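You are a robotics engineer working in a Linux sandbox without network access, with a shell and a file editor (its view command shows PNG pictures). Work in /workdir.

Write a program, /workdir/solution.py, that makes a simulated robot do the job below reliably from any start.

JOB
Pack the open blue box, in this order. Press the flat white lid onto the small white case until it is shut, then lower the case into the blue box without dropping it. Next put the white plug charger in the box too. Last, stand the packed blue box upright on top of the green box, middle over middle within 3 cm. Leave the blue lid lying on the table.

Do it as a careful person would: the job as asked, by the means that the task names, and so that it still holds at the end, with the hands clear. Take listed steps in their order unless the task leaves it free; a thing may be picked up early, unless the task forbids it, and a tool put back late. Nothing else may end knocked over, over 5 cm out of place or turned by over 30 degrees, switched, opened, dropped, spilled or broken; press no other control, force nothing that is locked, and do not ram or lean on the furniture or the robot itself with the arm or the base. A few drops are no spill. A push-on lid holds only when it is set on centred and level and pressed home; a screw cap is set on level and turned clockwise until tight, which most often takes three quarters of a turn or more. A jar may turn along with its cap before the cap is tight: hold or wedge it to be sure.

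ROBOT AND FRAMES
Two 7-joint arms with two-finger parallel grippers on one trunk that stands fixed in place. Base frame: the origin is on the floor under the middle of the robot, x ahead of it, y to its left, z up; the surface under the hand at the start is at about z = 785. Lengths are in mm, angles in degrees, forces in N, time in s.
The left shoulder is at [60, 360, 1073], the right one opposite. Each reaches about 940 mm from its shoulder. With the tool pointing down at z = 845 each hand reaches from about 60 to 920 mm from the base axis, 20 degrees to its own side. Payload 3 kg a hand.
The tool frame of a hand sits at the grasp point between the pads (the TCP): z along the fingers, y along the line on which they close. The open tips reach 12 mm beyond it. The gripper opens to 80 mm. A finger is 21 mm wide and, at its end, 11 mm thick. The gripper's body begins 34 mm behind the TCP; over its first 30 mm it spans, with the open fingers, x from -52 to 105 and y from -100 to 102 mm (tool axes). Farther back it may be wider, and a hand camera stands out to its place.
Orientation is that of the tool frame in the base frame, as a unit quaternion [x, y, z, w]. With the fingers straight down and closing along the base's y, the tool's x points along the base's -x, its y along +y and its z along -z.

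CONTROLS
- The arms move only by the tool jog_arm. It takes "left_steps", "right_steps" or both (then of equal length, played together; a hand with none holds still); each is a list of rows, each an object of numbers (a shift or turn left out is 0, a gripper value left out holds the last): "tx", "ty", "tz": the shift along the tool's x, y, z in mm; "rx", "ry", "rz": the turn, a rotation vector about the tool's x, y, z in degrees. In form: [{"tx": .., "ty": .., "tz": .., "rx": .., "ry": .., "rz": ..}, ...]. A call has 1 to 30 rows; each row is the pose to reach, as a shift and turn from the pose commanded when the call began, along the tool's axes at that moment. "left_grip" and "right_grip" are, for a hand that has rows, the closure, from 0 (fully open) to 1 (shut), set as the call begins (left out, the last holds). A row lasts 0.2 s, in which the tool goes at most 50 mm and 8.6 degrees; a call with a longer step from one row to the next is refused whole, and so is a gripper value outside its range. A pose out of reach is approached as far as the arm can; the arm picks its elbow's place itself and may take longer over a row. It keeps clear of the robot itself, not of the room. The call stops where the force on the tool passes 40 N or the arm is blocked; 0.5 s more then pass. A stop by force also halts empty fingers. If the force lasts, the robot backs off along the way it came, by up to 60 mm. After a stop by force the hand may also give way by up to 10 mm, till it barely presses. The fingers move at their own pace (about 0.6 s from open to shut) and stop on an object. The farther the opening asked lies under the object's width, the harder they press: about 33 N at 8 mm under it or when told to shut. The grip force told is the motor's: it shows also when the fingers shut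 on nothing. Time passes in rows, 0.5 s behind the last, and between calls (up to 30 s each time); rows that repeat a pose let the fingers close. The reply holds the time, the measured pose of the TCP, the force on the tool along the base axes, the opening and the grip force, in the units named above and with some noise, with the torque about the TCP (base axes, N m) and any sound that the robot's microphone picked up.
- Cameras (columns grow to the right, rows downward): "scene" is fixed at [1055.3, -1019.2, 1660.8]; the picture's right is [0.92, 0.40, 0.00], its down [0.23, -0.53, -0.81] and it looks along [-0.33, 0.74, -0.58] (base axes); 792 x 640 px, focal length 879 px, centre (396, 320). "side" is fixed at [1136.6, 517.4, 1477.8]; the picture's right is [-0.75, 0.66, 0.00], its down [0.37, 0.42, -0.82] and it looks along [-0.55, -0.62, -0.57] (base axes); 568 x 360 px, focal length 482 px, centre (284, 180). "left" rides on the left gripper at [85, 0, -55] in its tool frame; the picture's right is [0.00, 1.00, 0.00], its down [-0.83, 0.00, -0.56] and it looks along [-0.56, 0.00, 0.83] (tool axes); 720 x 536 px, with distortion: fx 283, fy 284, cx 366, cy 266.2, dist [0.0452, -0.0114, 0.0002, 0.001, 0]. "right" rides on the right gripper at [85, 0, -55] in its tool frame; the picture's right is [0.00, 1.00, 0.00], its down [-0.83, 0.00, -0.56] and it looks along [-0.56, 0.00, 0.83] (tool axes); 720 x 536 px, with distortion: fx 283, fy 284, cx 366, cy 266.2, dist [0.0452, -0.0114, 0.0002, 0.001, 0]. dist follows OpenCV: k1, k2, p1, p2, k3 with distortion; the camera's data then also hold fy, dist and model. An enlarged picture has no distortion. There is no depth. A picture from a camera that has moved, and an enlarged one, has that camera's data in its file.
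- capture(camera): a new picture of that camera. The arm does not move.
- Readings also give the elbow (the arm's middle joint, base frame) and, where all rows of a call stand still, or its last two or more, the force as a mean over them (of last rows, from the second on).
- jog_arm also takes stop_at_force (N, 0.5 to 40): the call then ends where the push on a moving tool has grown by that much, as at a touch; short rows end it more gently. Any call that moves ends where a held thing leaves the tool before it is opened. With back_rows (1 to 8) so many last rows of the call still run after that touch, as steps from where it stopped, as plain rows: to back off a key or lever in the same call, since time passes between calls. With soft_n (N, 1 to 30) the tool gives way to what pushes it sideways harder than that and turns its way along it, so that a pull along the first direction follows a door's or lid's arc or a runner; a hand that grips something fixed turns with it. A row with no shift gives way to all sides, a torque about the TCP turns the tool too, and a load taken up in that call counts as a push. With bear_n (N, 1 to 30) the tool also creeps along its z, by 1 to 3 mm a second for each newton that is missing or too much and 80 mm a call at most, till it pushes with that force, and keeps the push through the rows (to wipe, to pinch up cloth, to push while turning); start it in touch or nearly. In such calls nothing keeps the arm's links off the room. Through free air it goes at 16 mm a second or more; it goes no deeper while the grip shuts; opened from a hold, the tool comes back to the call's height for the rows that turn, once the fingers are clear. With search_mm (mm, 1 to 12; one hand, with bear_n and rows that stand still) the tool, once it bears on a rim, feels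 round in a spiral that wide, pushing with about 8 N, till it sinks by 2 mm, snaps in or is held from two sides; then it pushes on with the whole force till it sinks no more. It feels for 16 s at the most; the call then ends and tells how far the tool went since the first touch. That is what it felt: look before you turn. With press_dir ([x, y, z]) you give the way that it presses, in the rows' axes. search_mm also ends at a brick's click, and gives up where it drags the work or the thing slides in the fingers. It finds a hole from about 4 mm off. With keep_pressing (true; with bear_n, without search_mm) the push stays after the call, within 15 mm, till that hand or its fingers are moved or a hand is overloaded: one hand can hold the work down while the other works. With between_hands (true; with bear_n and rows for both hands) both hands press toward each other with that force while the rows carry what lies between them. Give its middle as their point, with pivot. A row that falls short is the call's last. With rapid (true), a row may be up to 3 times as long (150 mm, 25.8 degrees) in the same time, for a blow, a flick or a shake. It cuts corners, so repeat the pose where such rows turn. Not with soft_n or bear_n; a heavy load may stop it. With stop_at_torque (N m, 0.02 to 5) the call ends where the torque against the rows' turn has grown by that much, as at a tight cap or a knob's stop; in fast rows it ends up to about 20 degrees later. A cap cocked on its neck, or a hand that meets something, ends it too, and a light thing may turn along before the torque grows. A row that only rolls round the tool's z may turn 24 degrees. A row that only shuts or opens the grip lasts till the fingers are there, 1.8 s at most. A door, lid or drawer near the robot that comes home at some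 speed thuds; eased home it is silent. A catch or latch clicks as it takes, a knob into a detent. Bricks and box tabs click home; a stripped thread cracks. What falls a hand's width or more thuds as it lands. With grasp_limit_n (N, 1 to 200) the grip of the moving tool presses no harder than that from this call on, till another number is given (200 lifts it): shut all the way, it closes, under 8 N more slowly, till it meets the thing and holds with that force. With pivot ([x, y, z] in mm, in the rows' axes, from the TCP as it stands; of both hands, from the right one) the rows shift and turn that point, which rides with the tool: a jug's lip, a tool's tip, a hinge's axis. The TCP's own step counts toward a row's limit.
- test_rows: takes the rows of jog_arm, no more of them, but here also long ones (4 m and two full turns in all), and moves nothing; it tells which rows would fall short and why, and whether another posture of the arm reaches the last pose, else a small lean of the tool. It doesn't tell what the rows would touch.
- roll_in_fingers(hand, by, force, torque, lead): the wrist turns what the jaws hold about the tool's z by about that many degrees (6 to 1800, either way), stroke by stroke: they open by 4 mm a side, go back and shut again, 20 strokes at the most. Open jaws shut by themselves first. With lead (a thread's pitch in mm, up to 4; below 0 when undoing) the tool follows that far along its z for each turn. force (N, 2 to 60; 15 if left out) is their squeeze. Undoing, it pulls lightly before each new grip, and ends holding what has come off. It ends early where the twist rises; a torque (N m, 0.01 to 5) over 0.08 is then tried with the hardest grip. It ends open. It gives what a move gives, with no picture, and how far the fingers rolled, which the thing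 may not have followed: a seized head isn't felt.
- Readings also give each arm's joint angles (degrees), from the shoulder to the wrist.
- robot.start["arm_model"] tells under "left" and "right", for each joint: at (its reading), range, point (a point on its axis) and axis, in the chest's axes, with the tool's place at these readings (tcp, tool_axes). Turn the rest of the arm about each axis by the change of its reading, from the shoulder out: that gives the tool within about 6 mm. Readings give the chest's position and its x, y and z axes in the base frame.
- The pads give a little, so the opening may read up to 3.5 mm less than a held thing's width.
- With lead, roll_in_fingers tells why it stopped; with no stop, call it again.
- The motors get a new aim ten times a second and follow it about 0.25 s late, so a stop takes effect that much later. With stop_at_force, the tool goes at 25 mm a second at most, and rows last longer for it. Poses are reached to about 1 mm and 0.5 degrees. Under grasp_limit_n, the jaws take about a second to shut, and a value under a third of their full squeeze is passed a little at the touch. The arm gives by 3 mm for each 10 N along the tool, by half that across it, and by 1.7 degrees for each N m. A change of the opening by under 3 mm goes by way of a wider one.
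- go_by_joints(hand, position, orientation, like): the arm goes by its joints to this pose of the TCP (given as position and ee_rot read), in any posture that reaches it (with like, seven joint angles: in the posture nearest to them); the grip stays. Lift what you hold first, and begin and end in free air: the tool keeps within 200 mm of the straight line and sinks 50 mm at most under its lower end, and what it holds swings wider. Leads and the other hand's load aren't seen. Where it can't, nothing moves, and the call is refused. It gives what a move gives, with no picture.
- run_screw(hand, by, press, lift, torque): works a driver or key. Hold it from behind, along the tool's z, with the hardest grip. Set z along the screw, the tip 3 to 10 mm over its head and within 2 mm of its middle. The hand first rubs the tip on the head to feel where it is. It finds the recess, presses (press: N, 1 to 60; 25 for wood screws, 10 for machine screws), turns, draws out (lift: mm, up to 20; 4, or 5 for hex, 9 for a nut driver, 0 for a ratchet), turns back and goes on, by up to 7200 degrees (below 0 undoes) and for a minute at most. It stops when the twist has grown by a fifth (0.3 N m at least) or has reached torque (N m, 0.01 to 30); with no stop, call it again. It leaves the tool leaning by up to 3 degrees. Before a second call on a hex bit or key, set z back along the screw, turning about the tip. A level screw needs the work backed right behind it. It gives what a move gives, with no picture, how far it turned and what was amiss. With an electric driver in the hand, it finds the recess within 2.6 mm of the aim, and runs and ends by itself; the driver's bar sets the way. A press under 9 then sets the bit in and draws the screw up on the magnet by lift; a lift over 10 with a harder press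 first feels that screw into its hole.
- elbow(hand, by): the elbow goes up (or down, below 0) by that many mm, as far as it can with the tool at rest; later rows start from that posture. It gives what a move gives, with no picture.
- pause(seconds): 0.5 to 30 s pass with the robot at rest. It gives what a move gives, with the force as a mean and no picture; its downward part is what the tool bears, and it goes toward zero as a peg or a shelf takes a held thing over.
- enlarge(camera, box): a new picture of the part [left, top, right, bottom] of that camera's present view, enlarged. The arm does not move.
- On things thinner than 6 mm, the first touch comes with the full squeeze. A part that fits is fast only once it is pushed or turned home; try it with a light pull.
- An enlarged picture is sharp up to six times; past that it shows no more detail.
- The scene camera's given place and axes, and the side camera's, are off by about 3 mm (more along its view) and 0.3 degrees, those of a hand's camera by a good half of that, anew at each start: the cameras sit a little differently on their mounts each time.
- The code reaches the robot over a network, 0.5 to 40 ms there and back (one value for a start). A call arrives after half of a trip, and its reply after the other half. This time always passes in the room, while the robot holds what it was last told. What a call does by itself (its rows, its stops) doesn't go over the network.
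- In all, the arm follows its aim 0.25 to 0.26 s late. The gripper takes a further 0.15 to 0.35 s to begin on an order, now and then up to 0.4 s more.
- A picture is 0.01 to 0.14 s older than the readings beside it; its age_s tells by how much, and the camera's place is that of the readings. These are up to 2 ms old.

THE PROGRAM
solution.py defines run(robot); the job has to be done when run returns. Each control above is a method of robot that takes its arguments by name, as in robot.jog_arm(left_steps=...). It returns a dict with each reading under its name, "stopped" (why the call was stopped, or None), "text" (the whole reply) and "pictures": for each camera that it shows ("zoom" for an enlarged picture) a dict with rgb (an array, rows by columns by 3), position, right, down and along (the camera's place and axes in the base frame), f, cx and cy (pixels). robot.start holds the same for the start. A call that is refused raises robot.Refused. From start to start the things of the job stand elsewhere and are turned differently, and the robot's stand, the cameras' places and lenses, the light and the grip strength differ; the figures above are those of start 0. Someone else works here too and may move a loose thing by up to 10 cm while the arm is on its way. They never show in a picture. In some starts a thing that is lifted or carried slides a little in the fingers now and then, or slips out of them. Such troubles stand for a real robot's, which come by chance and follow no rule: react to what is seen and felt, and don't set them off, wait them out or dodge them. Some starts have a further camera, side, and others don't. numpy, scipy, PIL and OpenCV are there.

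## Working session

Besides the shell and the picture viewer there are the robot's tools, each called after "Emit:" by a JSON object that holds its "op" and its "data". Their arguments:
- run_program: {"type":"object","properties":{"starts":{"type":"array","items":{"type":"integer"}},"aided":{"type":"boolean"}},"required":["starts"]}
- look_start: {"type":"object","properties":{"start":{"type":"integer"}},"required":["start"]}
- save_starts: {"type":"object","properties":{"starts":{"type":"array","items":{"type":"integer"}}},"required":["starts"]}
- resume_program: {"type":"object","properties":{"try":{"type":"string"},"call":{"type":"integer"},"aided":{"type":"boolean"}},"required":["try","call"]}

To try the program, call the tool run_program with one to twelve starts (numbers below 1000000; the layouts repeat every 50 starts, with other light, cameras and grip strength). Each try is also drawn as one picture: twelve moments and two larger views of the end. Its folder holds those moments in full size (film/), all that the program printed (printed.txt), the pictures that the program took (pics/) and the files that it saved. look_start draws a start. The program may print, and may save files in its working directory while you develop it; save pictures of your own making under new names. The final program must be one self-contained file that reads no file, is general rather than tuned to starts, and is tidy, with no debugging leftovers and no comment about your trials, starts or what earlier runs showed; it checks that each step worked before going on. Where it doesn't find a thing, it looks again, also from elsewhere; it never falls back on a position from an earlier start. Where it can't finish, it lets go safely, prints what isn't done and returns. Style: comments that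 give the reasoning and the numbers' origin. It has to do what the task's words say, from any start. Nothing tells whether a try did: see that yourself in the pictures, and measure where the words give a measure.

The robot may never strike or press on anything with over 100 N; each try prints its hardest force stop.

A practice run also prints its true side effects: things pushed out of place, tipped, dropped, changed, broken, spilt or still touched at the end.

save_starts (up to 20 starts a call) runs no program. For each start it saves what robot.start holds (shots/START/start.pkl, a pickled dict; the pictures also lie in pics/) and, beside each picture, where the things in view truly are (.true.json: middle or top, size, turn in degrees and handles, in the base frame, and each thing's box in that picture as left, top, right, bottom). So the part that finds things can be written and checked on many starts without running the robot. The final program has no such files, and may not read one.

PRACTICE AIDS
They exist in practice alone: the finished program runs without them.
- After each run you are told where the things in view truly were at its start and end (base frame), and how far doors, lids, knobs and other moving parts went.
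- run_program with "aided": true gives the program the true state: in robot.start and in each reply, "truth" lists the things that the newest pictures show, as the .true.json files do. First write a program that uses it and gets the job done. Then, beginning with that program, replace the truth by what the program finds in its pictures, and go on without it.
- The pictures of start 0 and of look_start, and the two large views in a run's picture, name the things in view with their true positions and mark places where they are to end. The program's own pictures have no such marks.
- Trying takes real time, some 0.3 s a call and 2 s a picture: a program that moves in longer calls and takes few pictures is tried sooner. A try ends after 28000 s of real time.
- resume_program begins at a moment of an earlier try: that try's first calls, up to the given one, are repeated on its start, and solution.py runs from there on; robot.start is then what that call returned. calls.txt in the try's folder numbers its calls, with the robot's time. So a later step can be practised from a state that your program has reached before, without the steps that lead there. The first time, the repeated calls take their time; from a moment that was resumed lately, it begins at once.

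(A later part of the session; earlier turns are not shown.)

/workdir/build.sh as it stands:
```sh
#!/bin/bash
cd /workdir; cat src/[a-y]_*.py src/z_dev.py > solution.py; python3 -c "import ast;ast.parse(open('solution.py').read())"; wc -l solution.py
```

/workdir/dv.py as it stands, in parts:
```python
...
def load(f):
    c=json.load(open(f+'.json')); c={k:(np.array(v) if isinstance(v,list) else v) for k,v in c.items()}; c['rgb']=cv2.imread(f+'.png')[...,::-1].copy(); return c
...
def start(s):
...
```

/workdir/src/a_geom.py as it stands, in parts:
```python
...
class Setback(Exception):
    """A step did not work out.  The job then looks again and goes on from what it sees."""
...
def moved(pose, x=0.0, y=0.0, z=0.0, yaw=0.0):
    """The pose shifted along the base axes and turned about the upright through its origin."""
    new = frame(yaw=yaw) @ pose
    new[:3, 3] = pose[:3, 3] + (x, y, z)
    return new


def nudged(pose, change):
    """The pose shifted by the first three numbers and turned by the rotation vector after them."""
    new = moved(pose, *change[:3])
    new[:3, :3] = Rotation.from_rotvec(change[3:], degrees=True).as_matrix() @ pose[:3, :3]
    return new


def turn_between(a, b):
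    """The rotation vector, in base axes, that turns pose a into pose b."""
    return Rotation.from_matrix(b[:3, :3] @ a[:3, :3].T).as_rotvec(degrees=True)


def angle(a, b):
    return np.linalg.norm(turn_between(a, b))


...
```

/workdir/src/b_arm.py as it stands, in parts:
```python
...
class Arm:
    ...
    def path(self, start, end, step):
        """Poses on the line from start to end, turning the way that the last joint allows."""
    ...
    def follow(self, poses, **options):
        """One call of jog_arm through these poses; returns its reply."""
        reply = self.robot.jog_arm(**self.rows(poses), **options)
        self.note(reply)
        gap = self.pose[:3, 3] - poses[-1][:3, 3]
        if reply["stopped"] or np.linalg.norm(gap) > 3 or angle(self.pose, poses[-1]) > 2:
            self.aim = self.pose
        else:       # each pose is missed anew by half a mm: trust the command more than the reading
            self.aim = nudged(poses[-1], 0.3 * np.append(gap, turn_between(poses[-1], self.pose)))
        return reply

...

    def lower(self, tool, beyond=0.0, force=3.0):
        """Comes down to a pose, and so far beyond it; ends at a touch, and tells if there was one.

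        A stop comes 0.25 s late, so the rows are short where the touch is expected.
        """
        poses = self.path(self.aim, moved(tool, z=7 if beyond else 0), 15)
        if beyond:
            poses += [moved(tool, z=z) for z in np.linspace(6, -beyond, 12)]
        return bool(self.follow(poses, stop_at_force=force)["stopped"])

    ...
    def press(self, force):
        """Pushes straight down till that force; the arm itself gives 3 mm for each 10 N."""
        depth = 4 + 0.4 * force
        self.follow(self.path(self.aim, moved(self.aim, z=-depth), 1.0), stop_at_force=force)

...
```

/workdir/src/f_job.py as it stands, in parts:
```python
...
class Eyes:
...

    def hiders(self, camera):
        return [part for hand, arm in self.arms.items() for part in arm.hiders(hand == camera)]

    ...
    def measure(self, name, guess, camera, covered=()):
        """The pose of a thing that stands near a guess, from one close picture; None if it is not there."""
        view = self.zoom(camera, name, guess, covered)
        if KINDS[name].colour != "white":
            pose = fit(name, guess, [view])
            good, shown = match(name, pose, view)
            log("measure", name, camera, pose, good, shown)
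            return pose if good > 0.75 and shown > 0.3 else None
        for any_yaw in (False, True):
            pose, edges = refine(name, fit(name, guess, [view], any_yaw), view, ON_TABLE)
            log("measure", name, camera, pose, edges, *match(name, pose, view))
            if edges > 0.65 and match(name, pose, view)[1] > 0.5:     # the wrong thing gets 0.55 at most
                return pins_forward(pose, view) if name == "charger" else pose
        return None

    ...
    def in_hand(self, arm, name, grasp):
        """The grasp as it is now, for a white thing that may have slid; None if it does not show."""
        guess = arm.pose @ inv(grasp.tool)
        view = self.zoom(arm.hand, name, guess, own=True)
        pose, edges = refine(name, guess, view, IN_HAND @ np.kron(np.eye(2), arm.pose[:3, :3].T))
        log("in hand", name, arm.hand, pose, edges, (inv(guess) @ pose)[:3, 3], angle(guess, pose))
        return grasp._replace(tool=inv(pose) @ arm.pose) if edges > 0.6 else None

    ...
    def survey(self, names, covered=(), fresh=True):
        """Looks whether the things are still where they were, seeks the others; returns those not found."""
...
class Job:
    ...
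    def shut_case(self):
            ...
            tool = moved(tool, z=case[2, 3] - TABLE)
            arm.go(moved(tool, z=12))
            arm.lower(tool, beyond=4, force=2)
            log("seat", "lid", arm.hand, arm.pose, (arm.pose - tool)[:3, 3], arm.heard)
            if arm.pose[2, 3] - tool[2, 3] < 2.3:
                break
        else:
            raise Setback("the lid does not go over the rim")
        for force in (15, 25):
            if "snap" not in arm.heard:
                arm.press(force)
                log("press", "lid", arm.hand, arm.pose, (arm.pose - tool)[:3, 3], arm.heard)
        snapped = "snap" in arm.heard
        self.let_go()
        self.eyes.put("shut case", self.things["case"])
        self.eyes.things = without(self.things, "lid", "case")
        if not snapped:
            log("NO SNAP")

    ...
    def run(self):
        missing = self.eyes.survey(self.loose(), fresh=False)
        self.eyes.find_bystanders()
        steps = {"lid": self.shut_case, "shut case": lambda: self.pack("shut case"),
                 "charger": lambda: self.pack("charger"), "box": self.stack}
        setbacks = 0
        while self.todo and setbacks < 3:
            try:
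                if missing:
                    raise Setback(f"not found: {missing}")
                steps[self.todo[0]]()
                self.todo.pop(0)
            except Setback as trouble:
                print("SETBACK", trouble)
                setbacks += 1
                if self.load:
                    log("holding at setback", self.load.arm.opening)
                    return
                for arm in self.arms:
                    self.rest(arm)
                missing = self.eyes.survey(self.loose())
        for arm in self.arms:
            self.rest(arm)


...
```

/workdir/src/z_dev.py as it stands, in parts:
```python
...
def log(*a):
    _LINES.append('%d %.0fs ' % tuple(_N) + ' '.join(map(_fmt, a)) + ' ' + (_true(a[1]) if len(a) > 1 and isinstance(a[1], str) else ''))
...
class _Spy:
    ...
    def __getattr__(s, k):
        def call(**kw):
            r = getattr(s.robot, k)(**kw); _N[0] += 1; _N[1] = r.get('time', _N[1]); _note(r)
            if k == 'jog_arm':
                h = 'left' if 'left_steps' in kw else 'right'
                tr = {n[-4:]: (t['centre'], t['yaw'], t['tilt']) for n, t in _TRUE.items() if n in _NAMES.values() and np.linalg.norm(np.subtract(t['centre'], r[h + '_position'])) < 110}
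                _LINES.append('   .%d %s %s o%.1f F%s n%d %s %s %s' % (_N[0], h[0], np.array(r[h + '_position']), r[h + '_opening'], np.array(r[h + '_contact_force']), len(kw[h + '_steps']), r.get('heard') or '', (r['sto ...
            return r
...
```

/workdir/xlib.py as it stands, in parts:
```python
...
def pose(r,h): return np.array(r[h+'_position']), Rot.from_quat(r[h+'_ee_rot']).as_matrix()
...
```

View /tmp/a.png

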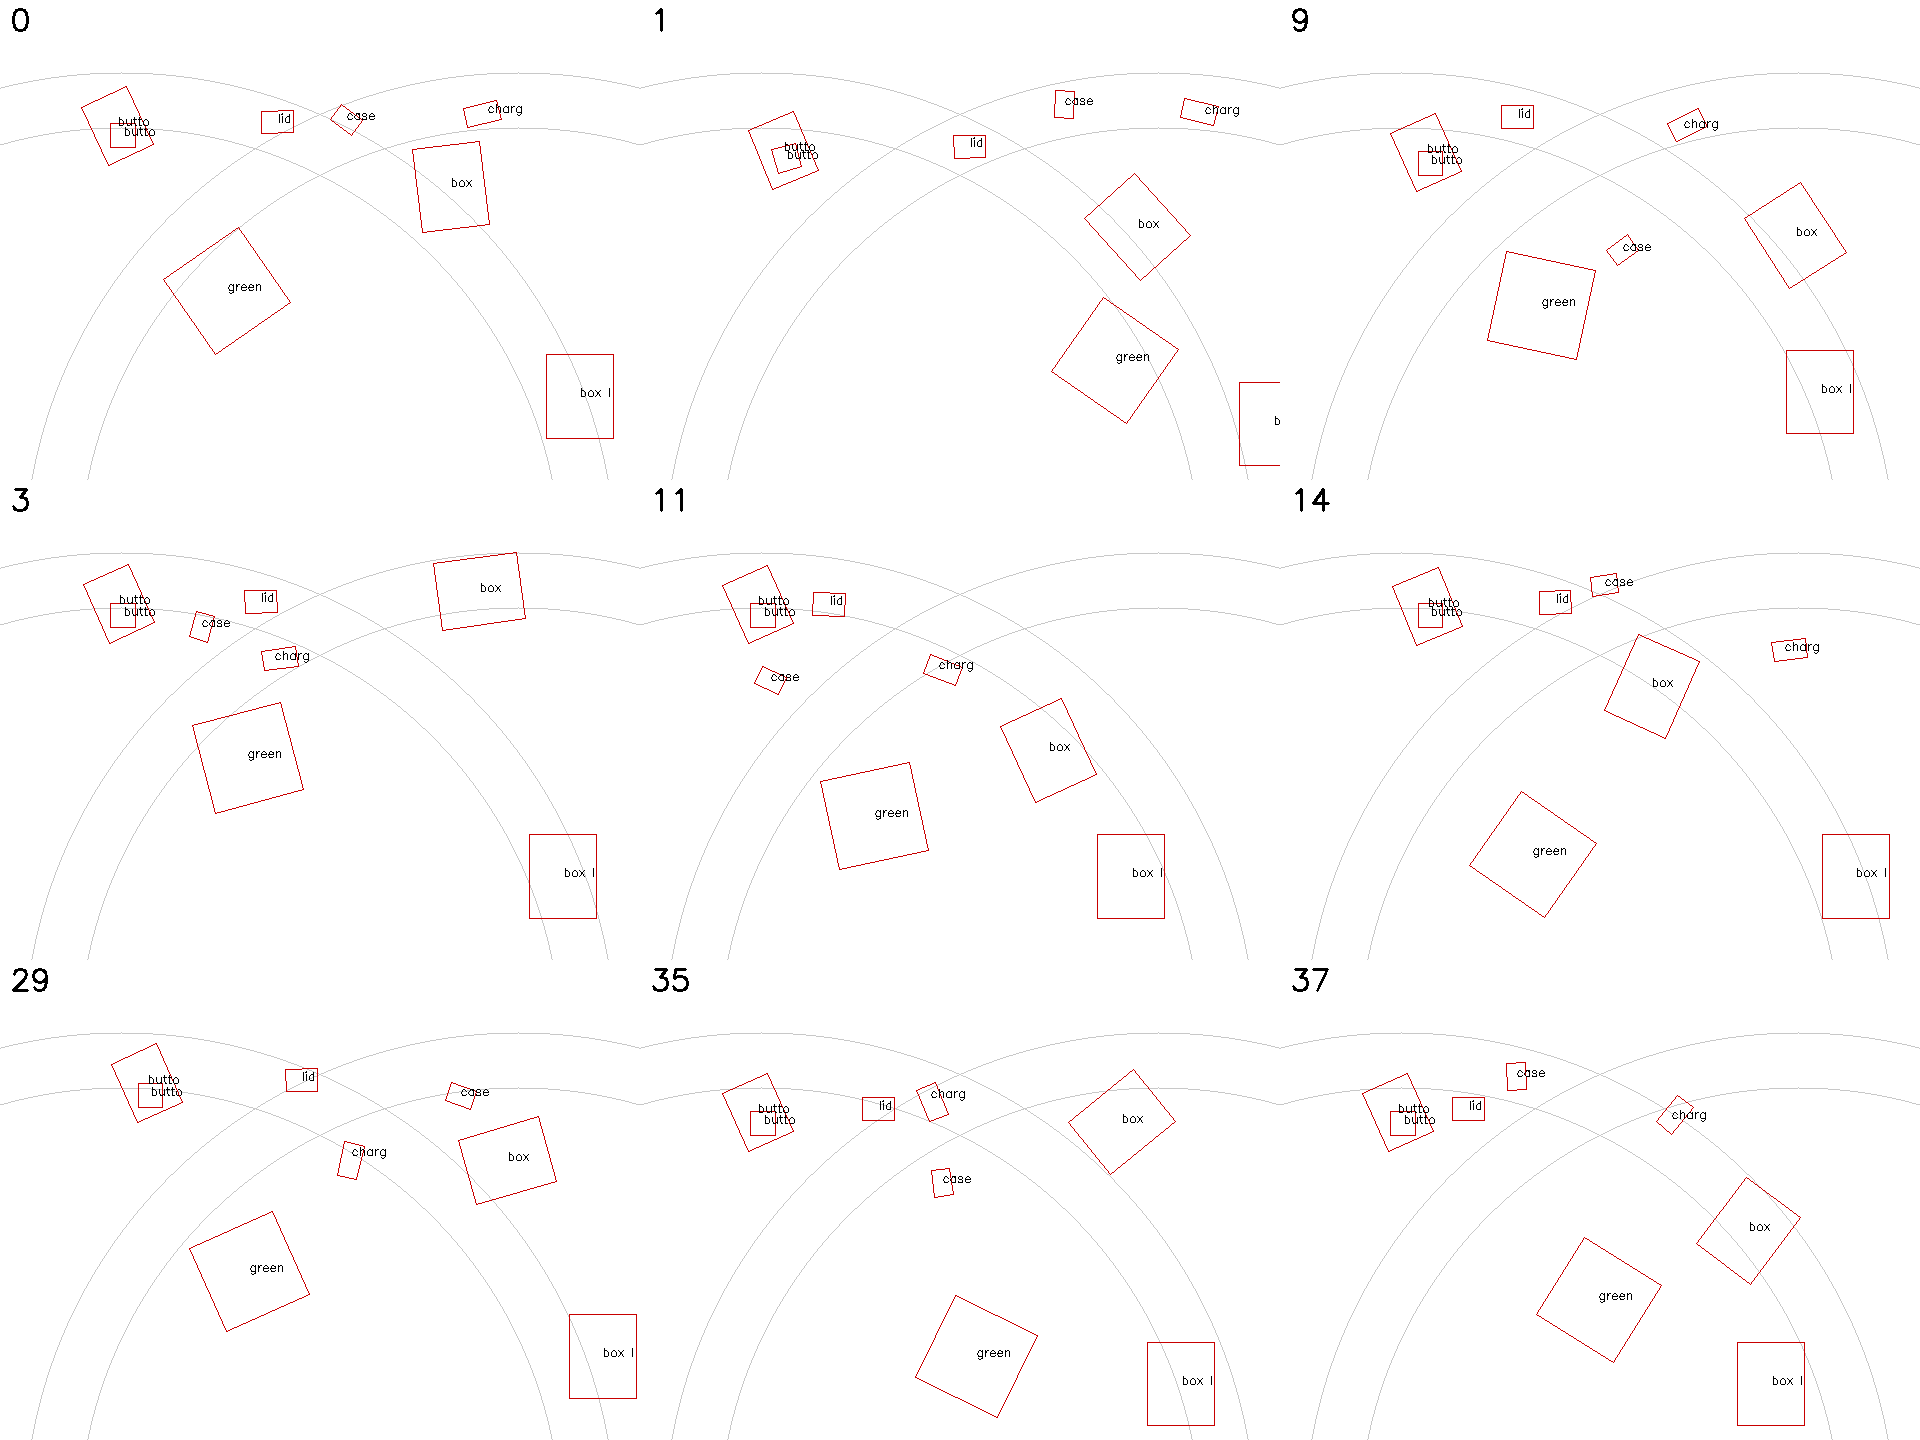

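```bash
cd /workdir; ls runs | tail -5; cut -c1-260 runs/013_start2/log.txt; grep -n -i "seat\|press" -A3 -B3 runs/013_start7/log.txt | cut -c1-260 | head -30
```

```text
011_start5
011_start7
012_start12
013_start2
013_start7
0 0s survey ['box', 'green box', 'case', 'lid', 'charger'] [] 
1 0s measure case side (677.3 24.2 784.6 y60.9 t0) 1.00 0.98 0.99 TRUE(682 26 785 y-119 t0)
2 0s measure lid side (818.1 15.6 786.7 y-89.8 t0) 1.00 0.99 1.00 
3 0s measure charger right (679.9 -84.8 783.0 y72.8 t0) 0.82 0.94 0.99 TRUE(678 -87 785 y-107 t0)
3 0s move lid left (818.1 15.6 801.5 y-179.8 t20) 39.20 58 
   .4 r [ 377.9 -480.7 1119.8] o79.8 F[0.6 0.  0.5] n5   {}
   .5 l [ 333.4   40.6 1181.9] o79.9 F[ 0.4  0.3 -0.1] n5   {}
   .6 l [722.   21.3 965.6] o79.9 F[-0.3 -0.3  0.8] n20   {}
   .7 l [817.3  13.  909.4] o79.9 F[ 0.1 -0.2  0.6] n5   {}
   .8 l [817.3  17.3 862. ] o79.9 F[-0.5 -0.1 -0.6] n4   {' lid': ([820.0, 17.0, 790.0], 90.0, 0)}
9 19s measure lid left (819.3 18.0 784.0 y-90.0 t0) 1.00 0.99 1.00 TRUE(820 17 785 y90 t0)
   .10 l [819.4  20.  841.6] o79.9 F[0.6 0.2 0.1] n1   {' lid': ([820.0, 17.0, 790.0], 90.0, 0)}
   .11 l [818.8  19.2 801.7] o79.9 F[0.  0.3 0.3] n3   {' lid': ([820.0, 17.0, 790.0], 90.0, 0)}
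   .12 l [818.8  19.3 801.3] o57.3 F[-0.4  0.   0.4] n5   {' lid': ([820.0, 19.0, 790.0], 90.0, 0)}
12 24s closed lid left (818.8 19.3 801.3 y-180.2 t20) 57.30 TRUE(820 19 785 y90 t0)
   .13 l [818.8  17.4 886.1] o57.3 F[ 0.  -1.3  0.5] n4   {' lid': ([820.0, 17.0, 874.0], 90.0, 0)}
   .14 l [665.1  32.4 900.3] o57.3 F[-0.2 -0.2 -0.7] n7   {'case': ([682.0, 26.0, 820.0], -119.0, 0), ' lid': ([666.0, 32.0, 889.0], 61.0, 1)}
15 28s in hand lid left (666.5 33.5 882.7 y-119.0 t1) 0.68 [-2.7  0.1 -1. ] 1.26 TRUE(666 32 884 y61 t1)
16 28s measure case left (682.6 27.4 784.3 y60.5 t0) 0.97 0.98 0.58 TRUE(682 26 785 y-119 t0)
   .17 l [681.3  27.6 879.9] o57.3 F[-1.   0.1 -0.3] n1   {'case': ([682.0, 26.0, 820.0], -119.0, 0), ' lid': ([683.0, 27.0, 868.0], 60.0, 1)}
   .18 l [681.7  26.2 868.3] o57.3 F[0.3 0.3 0.9] n13  stopped in row 10 (left hand): the force on the tool changed by as much as was asked; the commanded pose now lies on the row's lin {'case': ([683.0, 26.0, 821.0], -119.0, 0), ' lid': ([683.0, 26.0, 857.0],
18 31s seat lid left (681.7 26.2 868.3 y-209.7 t21) [ 0.8 -0.5 -0.2]  TRUE(683 26 852 y60 t1)
   .19 l [681.7  25.9 866.5] o57.3 F[-1.9 -0.3 14.7] n11 snap  {'case': ([683.0, 25.0, 820.0], -119.0, 0), ' lid': ([683.0, 25.0, 855.0], 60.0, 0)}
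19 34s press lid left (681.7 25.9 866.5 y-209.8 t21) [ 0.8 -0.8 -2. ] snap TRUE(683 25 850 y60 t0)
   .20 l [681.7  26.3 866.7] o68.5 F[-0.4 -0.2 -0.4] n5   {'case': ([683.0, 25.0, 820.0], -119.0, 0), ' lid': ([683.0, 25.0, 855.0], 60.0, 0)}
   .21 l [680.1  28.1 916.2] o68.5 F[ 0.4 -0.8  0.2] n2   {'case': ([683.0, 25.0, 820.0], -119.0, 0), ' lid': ([683.0, 25.0, 855.0], 60.0, 0)}
21 38s SAY SETBACK the left arm fell short 
   .22 l [ 441.2  386.2 1081.3] o68.5 F[ 0.2  0.5 -0.3] n20   {}
   .23 l [ 379.1  481.  1122.6] o68.5 F[ 0.   0.  -0.1] n5   {}
27 44s survey ['lid'] [('box', np.float64(1.07)), ('green box', np.float64(2.11)), ('case', np.float64(1.34)), ('lid', np.float64(-1.6)), ('charger', np.float64(0.92))] 
28 44s measure lid scene (688.2 36.9 785.0 y46.7 t0) 0.28 0.74 1.00 TRUE(683 25 850 y60 t0)
28 44s measure lid scene (688.2 36.9 785.0 y46.7 t0) 0.28 0.74 1.00 TRUE(683 25 850 y60 t0)
29 44s measure lid right (703.9 59.0 784.9 y54.9 t0) 0.24 0.71 1.00 TRUE(683 25 850 y60 t0)
29 44s measure lid right (711.4 69.0 784.6 y54.5 t0) 0.23 0.73 1.00 TRUE(683 25 850 y60 t0)
29 44s SAY SETBACK not found: ['lid'] 
33 44s survey ['lid'] [('box', np.float64(1.07)), ('green box', np.float64(2.11)), ('case', np.float64(1.36)), ('charger', np.float64(0.91))] 
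34 44s measure lid scene (688.3 36.9 785.0 y46.6 t0) 0.29 0.74 1.00 TRUE(683 25 850 y60 t0)
34 44s measure lid scene (688.3 36.9 785.0 y46.6 t0) 0.29 0.74 1.00 TRUE(683 25 850 y60 t0)
35 44s measure lid right (701.3 55.3 784.9 y55.1 t0) 0.23 0.71 1.00 TRUE(683 25 850 y60 t0)
35 44s measure lid right (713.4 72.5 784.7 y54.9 t0) 0.39 0.73 1.00 TRUE(683 25 850 y60 t0)
35 44s SAY SETBACK not found: ['lid'] 
39 44s survey ['lid'] [('box', np.float64(1.07)), ('green box', np.float64(2.11)), ('case', np.float64(1.37)), ('charger', np.float64(0.91))] 
39 44s END cpu 14 
18-15 23s measure case left (683.1 118.7 785.8 y60.2 t0) 0.97 0.98 0.84 TRUE(683 120 785 y-120 t0)
19-   .16 l [682.9 120.4 877.4] o57.1 F[-0.8  0.3 -0.5] n1   {'case': ([683.0, 120.0, 820.0], -120.0, 0), ' lid': ([682.0, 121.0, 869.0], 60.0, 0)}
20-   .17 l [684.1 120.8 864.4] o57.1 F[-0.4 -1.   0.6] n13  stopped in row 12 (left hand): the force on the tool changed by as much as was asked; the commanded pose now lies on the row's lin {'case': ([684.0, 121.0, 821.0], -120.0, 0), ' lid': ([684.0, 121.0,
21:17 27s seat lid left (684.1 120.8 864.4 y-29.7 t0) [ 1.   0.5 -0.3]  TRUE(684 121 852 y60 t0)
22-   .18 l [684.8 120.2 863.3] o57.1 F[-0.6  1.1  1.5] n11 snap stopped in row 11 (left hand): the force on the tool changed by as much as was asked; the commanded pose now lies on the row's lin {'case': ([684.0, 120.0, 821.0], -120.0, 0), ' lid': ([684.0, 12
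23:18 30s press lid left (684.8 120.2 863.3 y-29.7 t1) [ 1.7 -0.1 -1.4] snap TRUE(684 120 850 y60 t0)
24-   .19 l [683.6 120.  862.8] o68.3 F[-0.6  0.5  0.3] n5   {'case': ([683.0, 120.0, 820.0], -120.0, 0), ' lid': ([683.0, 120.0, 855.0], 60.0, 0)}
25-   .20 l [683.7 120.7 923.4] o68.3 F[ 0.8  0.3 -0.5] n2   {'case': ([683.0, 120.0, 820.0], -120.0, 0), ' lid': ([683.0, 120.0, 855.0], 60.0, 0)}
26-20 32s move shut case left (683.1 118.7 859.0 y60.2 t0) 46.84 41 TRUE(683 120 785 y-120 t0)
```

```bash
cd /workdir; python3 - <<'E'
import re
p='src/b_arm.py'; s=open(p).read()
old=s[s.index('        gap = self.pose[:3, 3] - poses[-1][:3, 3]'):s.index('    def lower(')]
new='''        miss = np.append(self.pose[:3, 3] - poses[-1][:3, 3], turn_between(poses[-1], self.pose))
        if reply["stopped"]:                   # a stop takes the command back to the hand
            self.aim = self.pose
        else:       # each pose is missed anew by half a mm: trust the command more than the reading
            self.aim = nudged(poses[-1], 0.3 * np.clip(miss, -2, 2))
        return reply

    def go(self, tool, step=45):
        """Moves through free air, `step` mm to the row."""
        for _ in range(2):
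            poses = self.path(self.aim, tool, step)
            for first in range(0, len(poses), 20):            # 20 rows stay under half a turn
                stopped = self.follow(poses[first:first + 20])["stopped"]
                if stopped:
                    raise Setback(f"the {self.hand} arm was stopped: {stopped}")
            if np.linalg.norm(self.pose[:3, 3] - tool[:3, 3]) < 4 and angle(self.pose, tool) < 3:
                return
            self.aim = self.pose               # in free air the hand is where it is commanded
        raise Setback(f"the {self.hand} arm fell short")

'''
s=s.replace(old,new)
old=s[s.index('        depth = 4 + 0.4 * force'):s.index('    def hiders(')]
new='''        start = self.aim
        self.follow(self.path(start, moved(start, z=-4 - 0.4 * force), 1.0), stop_at_force=force)
        heard = self.heard
        self.follow([moved(start, z=self.pose[2, 3] - start[2, 3])])          # and eases off
        return heard + self.heard

'''
s=s.replace(old,new)
open(p,'w').write(s)
p='src/f_job.py'; s=open(p).read()
s=s.replace('''        for force in (15, 25):
            if "snap" not in arm.heard:
                arm.press(force)
                log("press", "lid", arm.hand, arm.pose, (arm.pose - tool)[:3, 3], arm.heard)
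        snapped = "snap" in arm.heard
''','''        snapped = "snap" in arm.heard or any("snap" in arm.press(force) for force in (15, 25))
        log("press", "lid", arm.hand, arm.pose, (arm.pose - tool)[:3, 3], snapped)
''')
s=s.replace("if edges > 0.6 else None","if edges > 0.4 else None").replace("edges > 0.65 and","edges > 0.6 and")
s=s.replace('''                    log("holding at setback", self.load.arm.opening)
''','''                    log("holding at setback", self.load.arm.opening)
                    self.eyes.survey([])
''')
open(p,'w').write(s)
p='src/z_dev.py'; s=open(p).read()
s=s.replace("(r['stopped'] or '')[:130]","(r['stopped'] or '').replace('the force on the tool changed by as much as was asked','F').replace('the commanded pose now lies','cmd')[:200]")
open(p,'w').write(s)
E
./build.sh; cat > lg.sh <<'E'
#!/bin/bash
# lg.sh run start : log without the jog lines
grep -v '^   \.' /workdir/runs/$1_start$2/log.txt | cut -c1-${3:-170}
E
chmod +x lg.sh
```

```text
1135 solution.py
```

Emit:
{"op": "run_program", "data": {"starts": [2,4,6,8,10,13,16,19], "aided": true}}

```text
start 2: the program ran to its end; ended at 123 s after 68 calls; force stops 0; side effects: none; picture: runs/014_start2/film.png
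truly, at the start (base frame, mm): small case middle [682.0, 26.0, 820.0], turned -119.0 degrees; box middle [795.0, -392.0, 833.0], turned 88.0 degrees; plug charger middle [675.0, -96.0, 797.0], turned -107.0 degrees; box middle [419.0, -183.0, 824.0], turned 5.0 degrees; curled paper middle [580.0, -489.0, 803.0]; box lid middle [320.0, -533.0, 798.0], turned 90.0 degrees
truly, at the end (base frame, mm): small case middle [376.0, -187.0, 903.0], turned -173.0 degrees; box middle [417.0, -184.0, 912.0], turned 95.0 degrees; plug charger middle [433.0, -178.0, 880.0], turned 7.0 degrees; box middle [419.0, -183.0, 824.0], turned 5.0 degrees; box lid middle [320.0, -533.0, 798.0], turned 90.0 degrees; small case lid middle [376.0, -187.0, 938.0], turned 7.0 degrees; curled paper middle [580.0, -489.0, 803.0]; turntable switch middle [545.0, -765.0, 835.0], turned to -9.0 degrees (shut -9.0, open 9.0)
truly, parts that move: turntable switch turns from -9 (shut) to 9 (open) degrees: -9 at the start, -9 to -9 on the way, -9 at the end; stop button slides from 0 (shut) to 6 (open) mm: 0 at the start, 0 to 0 on the way, 0 at the end; middle table drawer slides from 0 (shut) to 340 (open) mm: 0 at the start, 0 to 0 on the way, 0 at the end

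start 4: the program ran to its end; ended at 158 s after 92 calls; force stops 0; side effects: none; picture: runs/014_start4/film.png
truly, at the start (base frame, mm): small case middle [743.0, 255.0, 820.0], turned -44.0 degrees; box middle [619.0, -153.0, 833.0], turned 26.0 degrees; plug charger middle [593.0, -15.0, 797.0], turned -13.0 degrees; box middle [442.0, 180.0, 824.0], turned 161.0 degrees; stop button middle [794.0, 358.0, 884.0], slid to 0.0 (shut 0.0, open 6.0); stop button box middle [827.0, 373.0, 827.0], turned 24.0 degrees
truly, at the end (base frame, mm): small case middle [416.0, 197.0, 903.0], turned -18.0 degrees; box middle [449.0, 186.0, 912.0], turned 71.0 degrees; plug charger middle [479.0, 175.0, 880.0], turned -19.0 degrees; box middle [442.0, 180.0, 824.0], turned 161.0 degrees; box lid middle [320.0, -434.0, 798.0], turned 90.0 degrees; small case lid middle [416.0, 197.0, 938.0], turned 161.0 degrees; curled paper middle [580.0, -489.0, 803.0]; turntable switch middle [546.0, -765.0, 835.0], turned to -9.0 degrees (shut -9.0, open 9.0)
truly, parts that move: stop button slides from 0 (shut) to 6 (open) mm: 0 at the start, 0 to 0 on the way, 0 at the end; turntable switch turns from -9 (shut) to 9 (open) degrees: -9 at the start, -9 to -9 on the way, -9 at the end; right table drawer slides from 0 (shut) to 340 (open) mm: 0 at the start, 0 to 0 on the way, 0 at the end; middle table drawer slides from 0 (shut) to 340 (open) mm: 0 at the start, 0 to 0 on the way, 0 at the end

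start 6: the program ran to its end; ended at 147 s after 82 calls; force stops 0; side effects: none; picture: runs/014_start6/film.png
truly, at the start (base frame, mm): small case middle [809.0, -190.0, 820.0], turned -102.0 degrees; box middle [534.0, -309.0, 833.0], turned 100.0 degrees; plug charger middle [728.0, 103.0, 797.0], turned 105.0 degrees; box middle [445.0, 44.0, 824.0], turned 99.0 degrees; stop button middle [794.0, 358.0, 884.0], slid to 0.0 (shut 0.0, open 6.0); curled paper middle [580.0, -489.0, 803.0]; small case lid middle [820.0, 121.0, 790.0], turned 90.0 degrees; stop button box middle [827.0, 372.0, 827.0], turned 24.0 degrees; box lid middle [320.0, -429.0, 798.0], turned 90.0 degrees
truly, at the end (base frame, mm): small case middle [443.0, 16.0, 903.0], turned -83.0 degrees; box middle [440.0, 49.0, 912.0], turned -173.0 degrees; plug charger middle [441.0, 81.0, 880.0], turned 88.0 degrees; box middle [445.0, 44.0, 824.0], turned 99.0 degrees; box lid middle [320.0, -429.0, 798.0], turned 90.0 degrees; curled paper middle [580.0, -489.0, 803.0]; turntable switch middle [545.0, -765.0, 835.0], turned to -9.0 degrees (shut -9.0, open 9.0)
truly, parts that move: stop button slides from 0 (shut) to 6 (open) mm: 0 at the start, 0 to 0 on the way, 0 at the end; right table drawer slides from 0 (shut) to 340 (open) mm: 0 at the start, 0 to 0 on the way, 0 at the end; middle table drawer slides from 0 (shut) to 340 (open) mm: 0 at the start, 0 to 0 on the way, 0 at the end; turntable switch turns from -9 (shut) to 9 (open) degrees: -9 at the start, -9 to -9 on the way, -9 at the end

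start 8: the program ran to its end; ended at 149 s after 80 calls; force stops 0; side effects: none; picture: runs/014_start8/film.png
truly, at the start (base frame, mm): small case middle [884.0, 187.0, 820.0], turned 17.0 degrees; box middle [600.0, -173.0, 833.0], turned 166.0 degrees; plug charger middle [746.0, 128.0, 797.0], turned -70.0 degrees; box middle [495.0, 374.0, 824.0], turned -115.0 degrees; stop button middle [794.0, 358.0, 884.0], slid to 0.0 (shut 0.0, open 6.0)
truly, at the end (base frame, mm): small case middle [524.0, 364.0, 903.0], turned -25.0 degrees; box middle [493.0, 377.0, 912.0], turned -115.0 degrees; plug charger middle [464.0, 390.0, 880.0], turned -25.0 degrees; box middle [495.0, 374.0, 824.0], turned -115.0 degrees; small case lid middle [524.0, 364.0, 938.0], turned -25.0 degrees; box lid middle [320.0, -314.0, 798.0], turned 90.0 degrees; curled paper middle [580.0, -489.0, 803.0]; turntable switch middle [545.0, -765.0, 835.0], turned to -9.0 degrees (shut -9.0, open 9.0); turntable platter middle [410.0, -830.0, 837.0], turned to -0.0 degrees (shut 0.0, open 360.0)
truly, parts that move: stop button slides from 0 (shut) to 6 (open) mm: 0 at the start, 0 to 0 on the way, 0 at the end; turntable switch turns from -9 (shut) to 9 (open) degrees: -9 at the start, -9 to -9 on the way, -9 at the end; turntable platter turns from 0 (shut) to 360 (open) degrees: -0 at the start, -0 to -0 on the way, -0 at the end; right table drawer slides from 0 (shut) to 340 (open) mm: 0 at the start, 0 to 0 on the way, 0 at the end

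start 10: the program ran to its end; ended at 115 s after 66 calls; force stops 0; side effects: charger is still touched; picture: runs/014_start10/film.png
truly, at the start (base frame, mm): small case middle [630.0, 253.0, 820.0], turned -101.0 degrees; box middle [800.0, -295.0, 833.0], turned 76.0 degrees; plug charger middle [690.0, 114.0, 797.0], turned 177.0 degrees; box middle [392.0, -10.0, 824.0], turned 147.0 degrees; box lid middle [320.0, -397.0, 798.0], turned 90.0 degrees; curled paper middle [580.0, -489.0, 803.0]
truly, at the end (base frame, mm): small case middle [768.0, -288.0, 824.0], turned 166.0 degrees; box middle [800.0, -295.0, 833.0], turned 76.0 degrees; plug charger middle [854.0, -307.0, 926.0], turned -14.0 degrees; box middle [392.0, -10.0, 824.0], turned 147.0 degrees; small case lid middle [768.0, -288.0, 859.0], turned -14.0 degrees; curled paper middle [580.0, -489.0, 803.0]; middle table drawer middle [724.0, -525.0, 656.0], slid to 0.0 (shut 0.0, open 340.0)
truly, parts that move: turntable switch turns from -9 (shut) to 9 (open) degrees: -9 at the start, -9 to -9 on the way, -9 at the end; stop button slides from 0 (shut) to 6 (open) mm: 0 at the start, 0 to 0 on the way, 0 at the end; right table drawer slides from 0 (shut) to 340 (open) mm: 0 at the start, 0 to 0 on the way, 0 at the end; middle table drawer slides from 0 (shut) to 340 (open) mm: 0 at the start, 0 to 0 on the way, 0 at the end
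SETBACK there is no way to put the charger in its place

start 13: the program ran to its end; ended at 147 s after 82 calls; force stops 0; side effects: none; picture: runs/014_start13/film.png
truly, at the start (base frame, mm): small case middle [683.0, -108.0, 820.0], turned 97.0 degrees; box middle [541.0, -175.0, 833.0], turned -32.0 degrees; plug charger middle [715.0, -11.0, 797.0], turned -130.0 degrees; box middle [465.0, 228.0, 824.0], turned 82.0 degrees; stop button middle [794.0, 358.0, 884.0], slid to 0.0 (shut 0.0, open 6.0); small case lid middle [820.0, 84.0, 790.0], turned 90.0 degrees; curled paper middle [580.0, -489.0, 803.0]
truly, at the end (base frame, mm): small case middle [460.0, 196.0, 903.0], turned 82.0 degrees; box middle [466.0, 231.0, 912.0], turned -8.0 degrees; plug charger middle [474.0, 263.0, 880.0], turned -98.0 degrees; box middle [465.0, 228.0, 824.0], turned 82.0 degrees; box lid middle [320.0, -466.0, 798.0], turned 90.0 degrees; small case lid middle [460.0, 196.0, 938.0], turned 82.0 degrees; curled paper middle [580.0, -489.0, 803.0]; turntable switch middle [545.0, -765.0, 835.0], turned to -9.0 degrees (shut -9.0, open 9.0); turntable platter middle [410.0, -830.0, 837.0], turned to -0.0 degrees (shut 0.0, open 360.0)
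truly, parts that move: stop button slides from 0 (shut) to 6 (open) mm: 0 at the start, 0 to 0 on the way, 0 at the end; turntable platter turns from 0 (shut) to 360 (open) degrees: -0 at the start, -0 to -0 on the way, -0 at the end; right table drawer slides from 0 (shut) to 340 (open) mm: 0 at the start, 0 to 0 on the way, 0 at the end; middle table drawer slides from 0 (shut) to 340 (open) mm: 0 at the start, 0 to 0 on the way, 0 at the end; turntable switch turns from -9 (shut) to 9 (open) degrees: -9 at the start, -9 to -9 on the way, -9 at the end

start 16: the program ran to its end; ended at 156 s after 90 calls; force stops 0; side effects: none; picture: runs/014_start16/film.png
truly, at the start (base frame, mm): small case middle [772.0, -134.0, 820.0], turned -26.0 degrees; box middle [561.0, -330.0, 833.0], turned -138.0 degrees; plug charger middle [848.0, -64.0, 797.0], turned -177.0 degrees; box middle [278.0, 113.0, 824.0], turned -174.0 degrees; box lid middle [320.0, -363.0, 798.0], turned 90.0 degrees; stop button middle [794.0, 308.0, 884.0], slid to 0.0 (shut 0.0, open 6.0); small case lid middle [820.0, 187.0, 790.0], turned 90.0 degrees; curled paper middle [580.0, -539.0, 803.0]; stop button box middle [827.0, 323.0, 827.0], turned 24.0 degrees
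truly, at the end (base frame, mm): small case middle [304.0, 119.0, 903.0], turned 8.0 degrees; box middle [273.0, 114.0, 912.0], turned -82.0 degrees; plug charger middle [235.0, 107.0, 880.0], turned -171.0 degrees; box middle [278.0, 113.0, 824.0], turned -174.0 degrees; box lid middle [320.0, -363.0, 798.0], turned 90.0 degrees; curled paper middle [580.0, -539.0, 803.0]; small case lid middle [304.0, 119.0, 938.0], turned 8.0 degrees
truly, parts that move: stop button slides from 0 (shut) to 6 (open) mm: 0 at the start, 0 to 0 on the way, 0 at the end; right table drawer slides from 0 (shut) to 340 (open) mm: 0 at the start, 0 to 0 on the way, 0 at the end; middle table drawer slides from 0 (shut) to 340 (open) mm: 0 at the start, 0 to 0 on the way, 0 at the end; turntable switch turns from -9 (shut) to 9 (open) degrees: -9 at the start, -9 to -9 on the way, -9 at the end

start 19: the program ran to its end; ended at 128 s after 72 calls; force stops 0; side effects: none; picture: runs/014_start19/film.png
truly, at the start (base frame, mm): small case middle [716.0, 110.0, 820.0], turned -151.0 degrees; box middle [564.0, 206.0, 833.0], turned 25.0 degrees; plug charger middle [377.0, -26.0, 797.0], turned -169.0 degrees; box middle [757.0, -223.0, 824.0], turned -3.0 degrees; small case lid middle [430.0, -97.0, 790.0], turned -90.0 degrees; stop button middle [456.0, -408.0, 884.0], slid to 0.0 (shut 0.0, open 6.0); stop button box middle [423.0, -422.0, 827.0], turned -156.0 degrees
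truly, at the end (base frame, mm): small case middle [755.0, -192.0, 903.0], turned -92.0 degrees; box middle [755.0, -227.0, 912.0], turned -2.0 degrees; plug charger middle [752.0, -257.0, 880.0], turned -92.0 degrees; box middle [757.0, -223.0, 824.0], turned -3.0 degrees; stop button middle [456.0, -408.0, 884.0], slid to 0.0 (shut 0.0, open 6.0); stop button box middle [423.0, -422.0, 827.0], turned -156.0 degrees; curled paper middle [670.0, 439.0, 803.0]
truly, parts that move: stop button slides from 0 (shut) to 6 (open) mm: 0 at the start, 0 to 0 on the way, 0 at the end; right table drawer slides from 0 (shut) to 340 (open) mm: 0 at the start, 0 to 0 on the way, 0 at the end; middle table drawer slides from 0 (shut) to 340 (open) mm: 0 at the start, 0 to 0 on the way, 0 at the end
```

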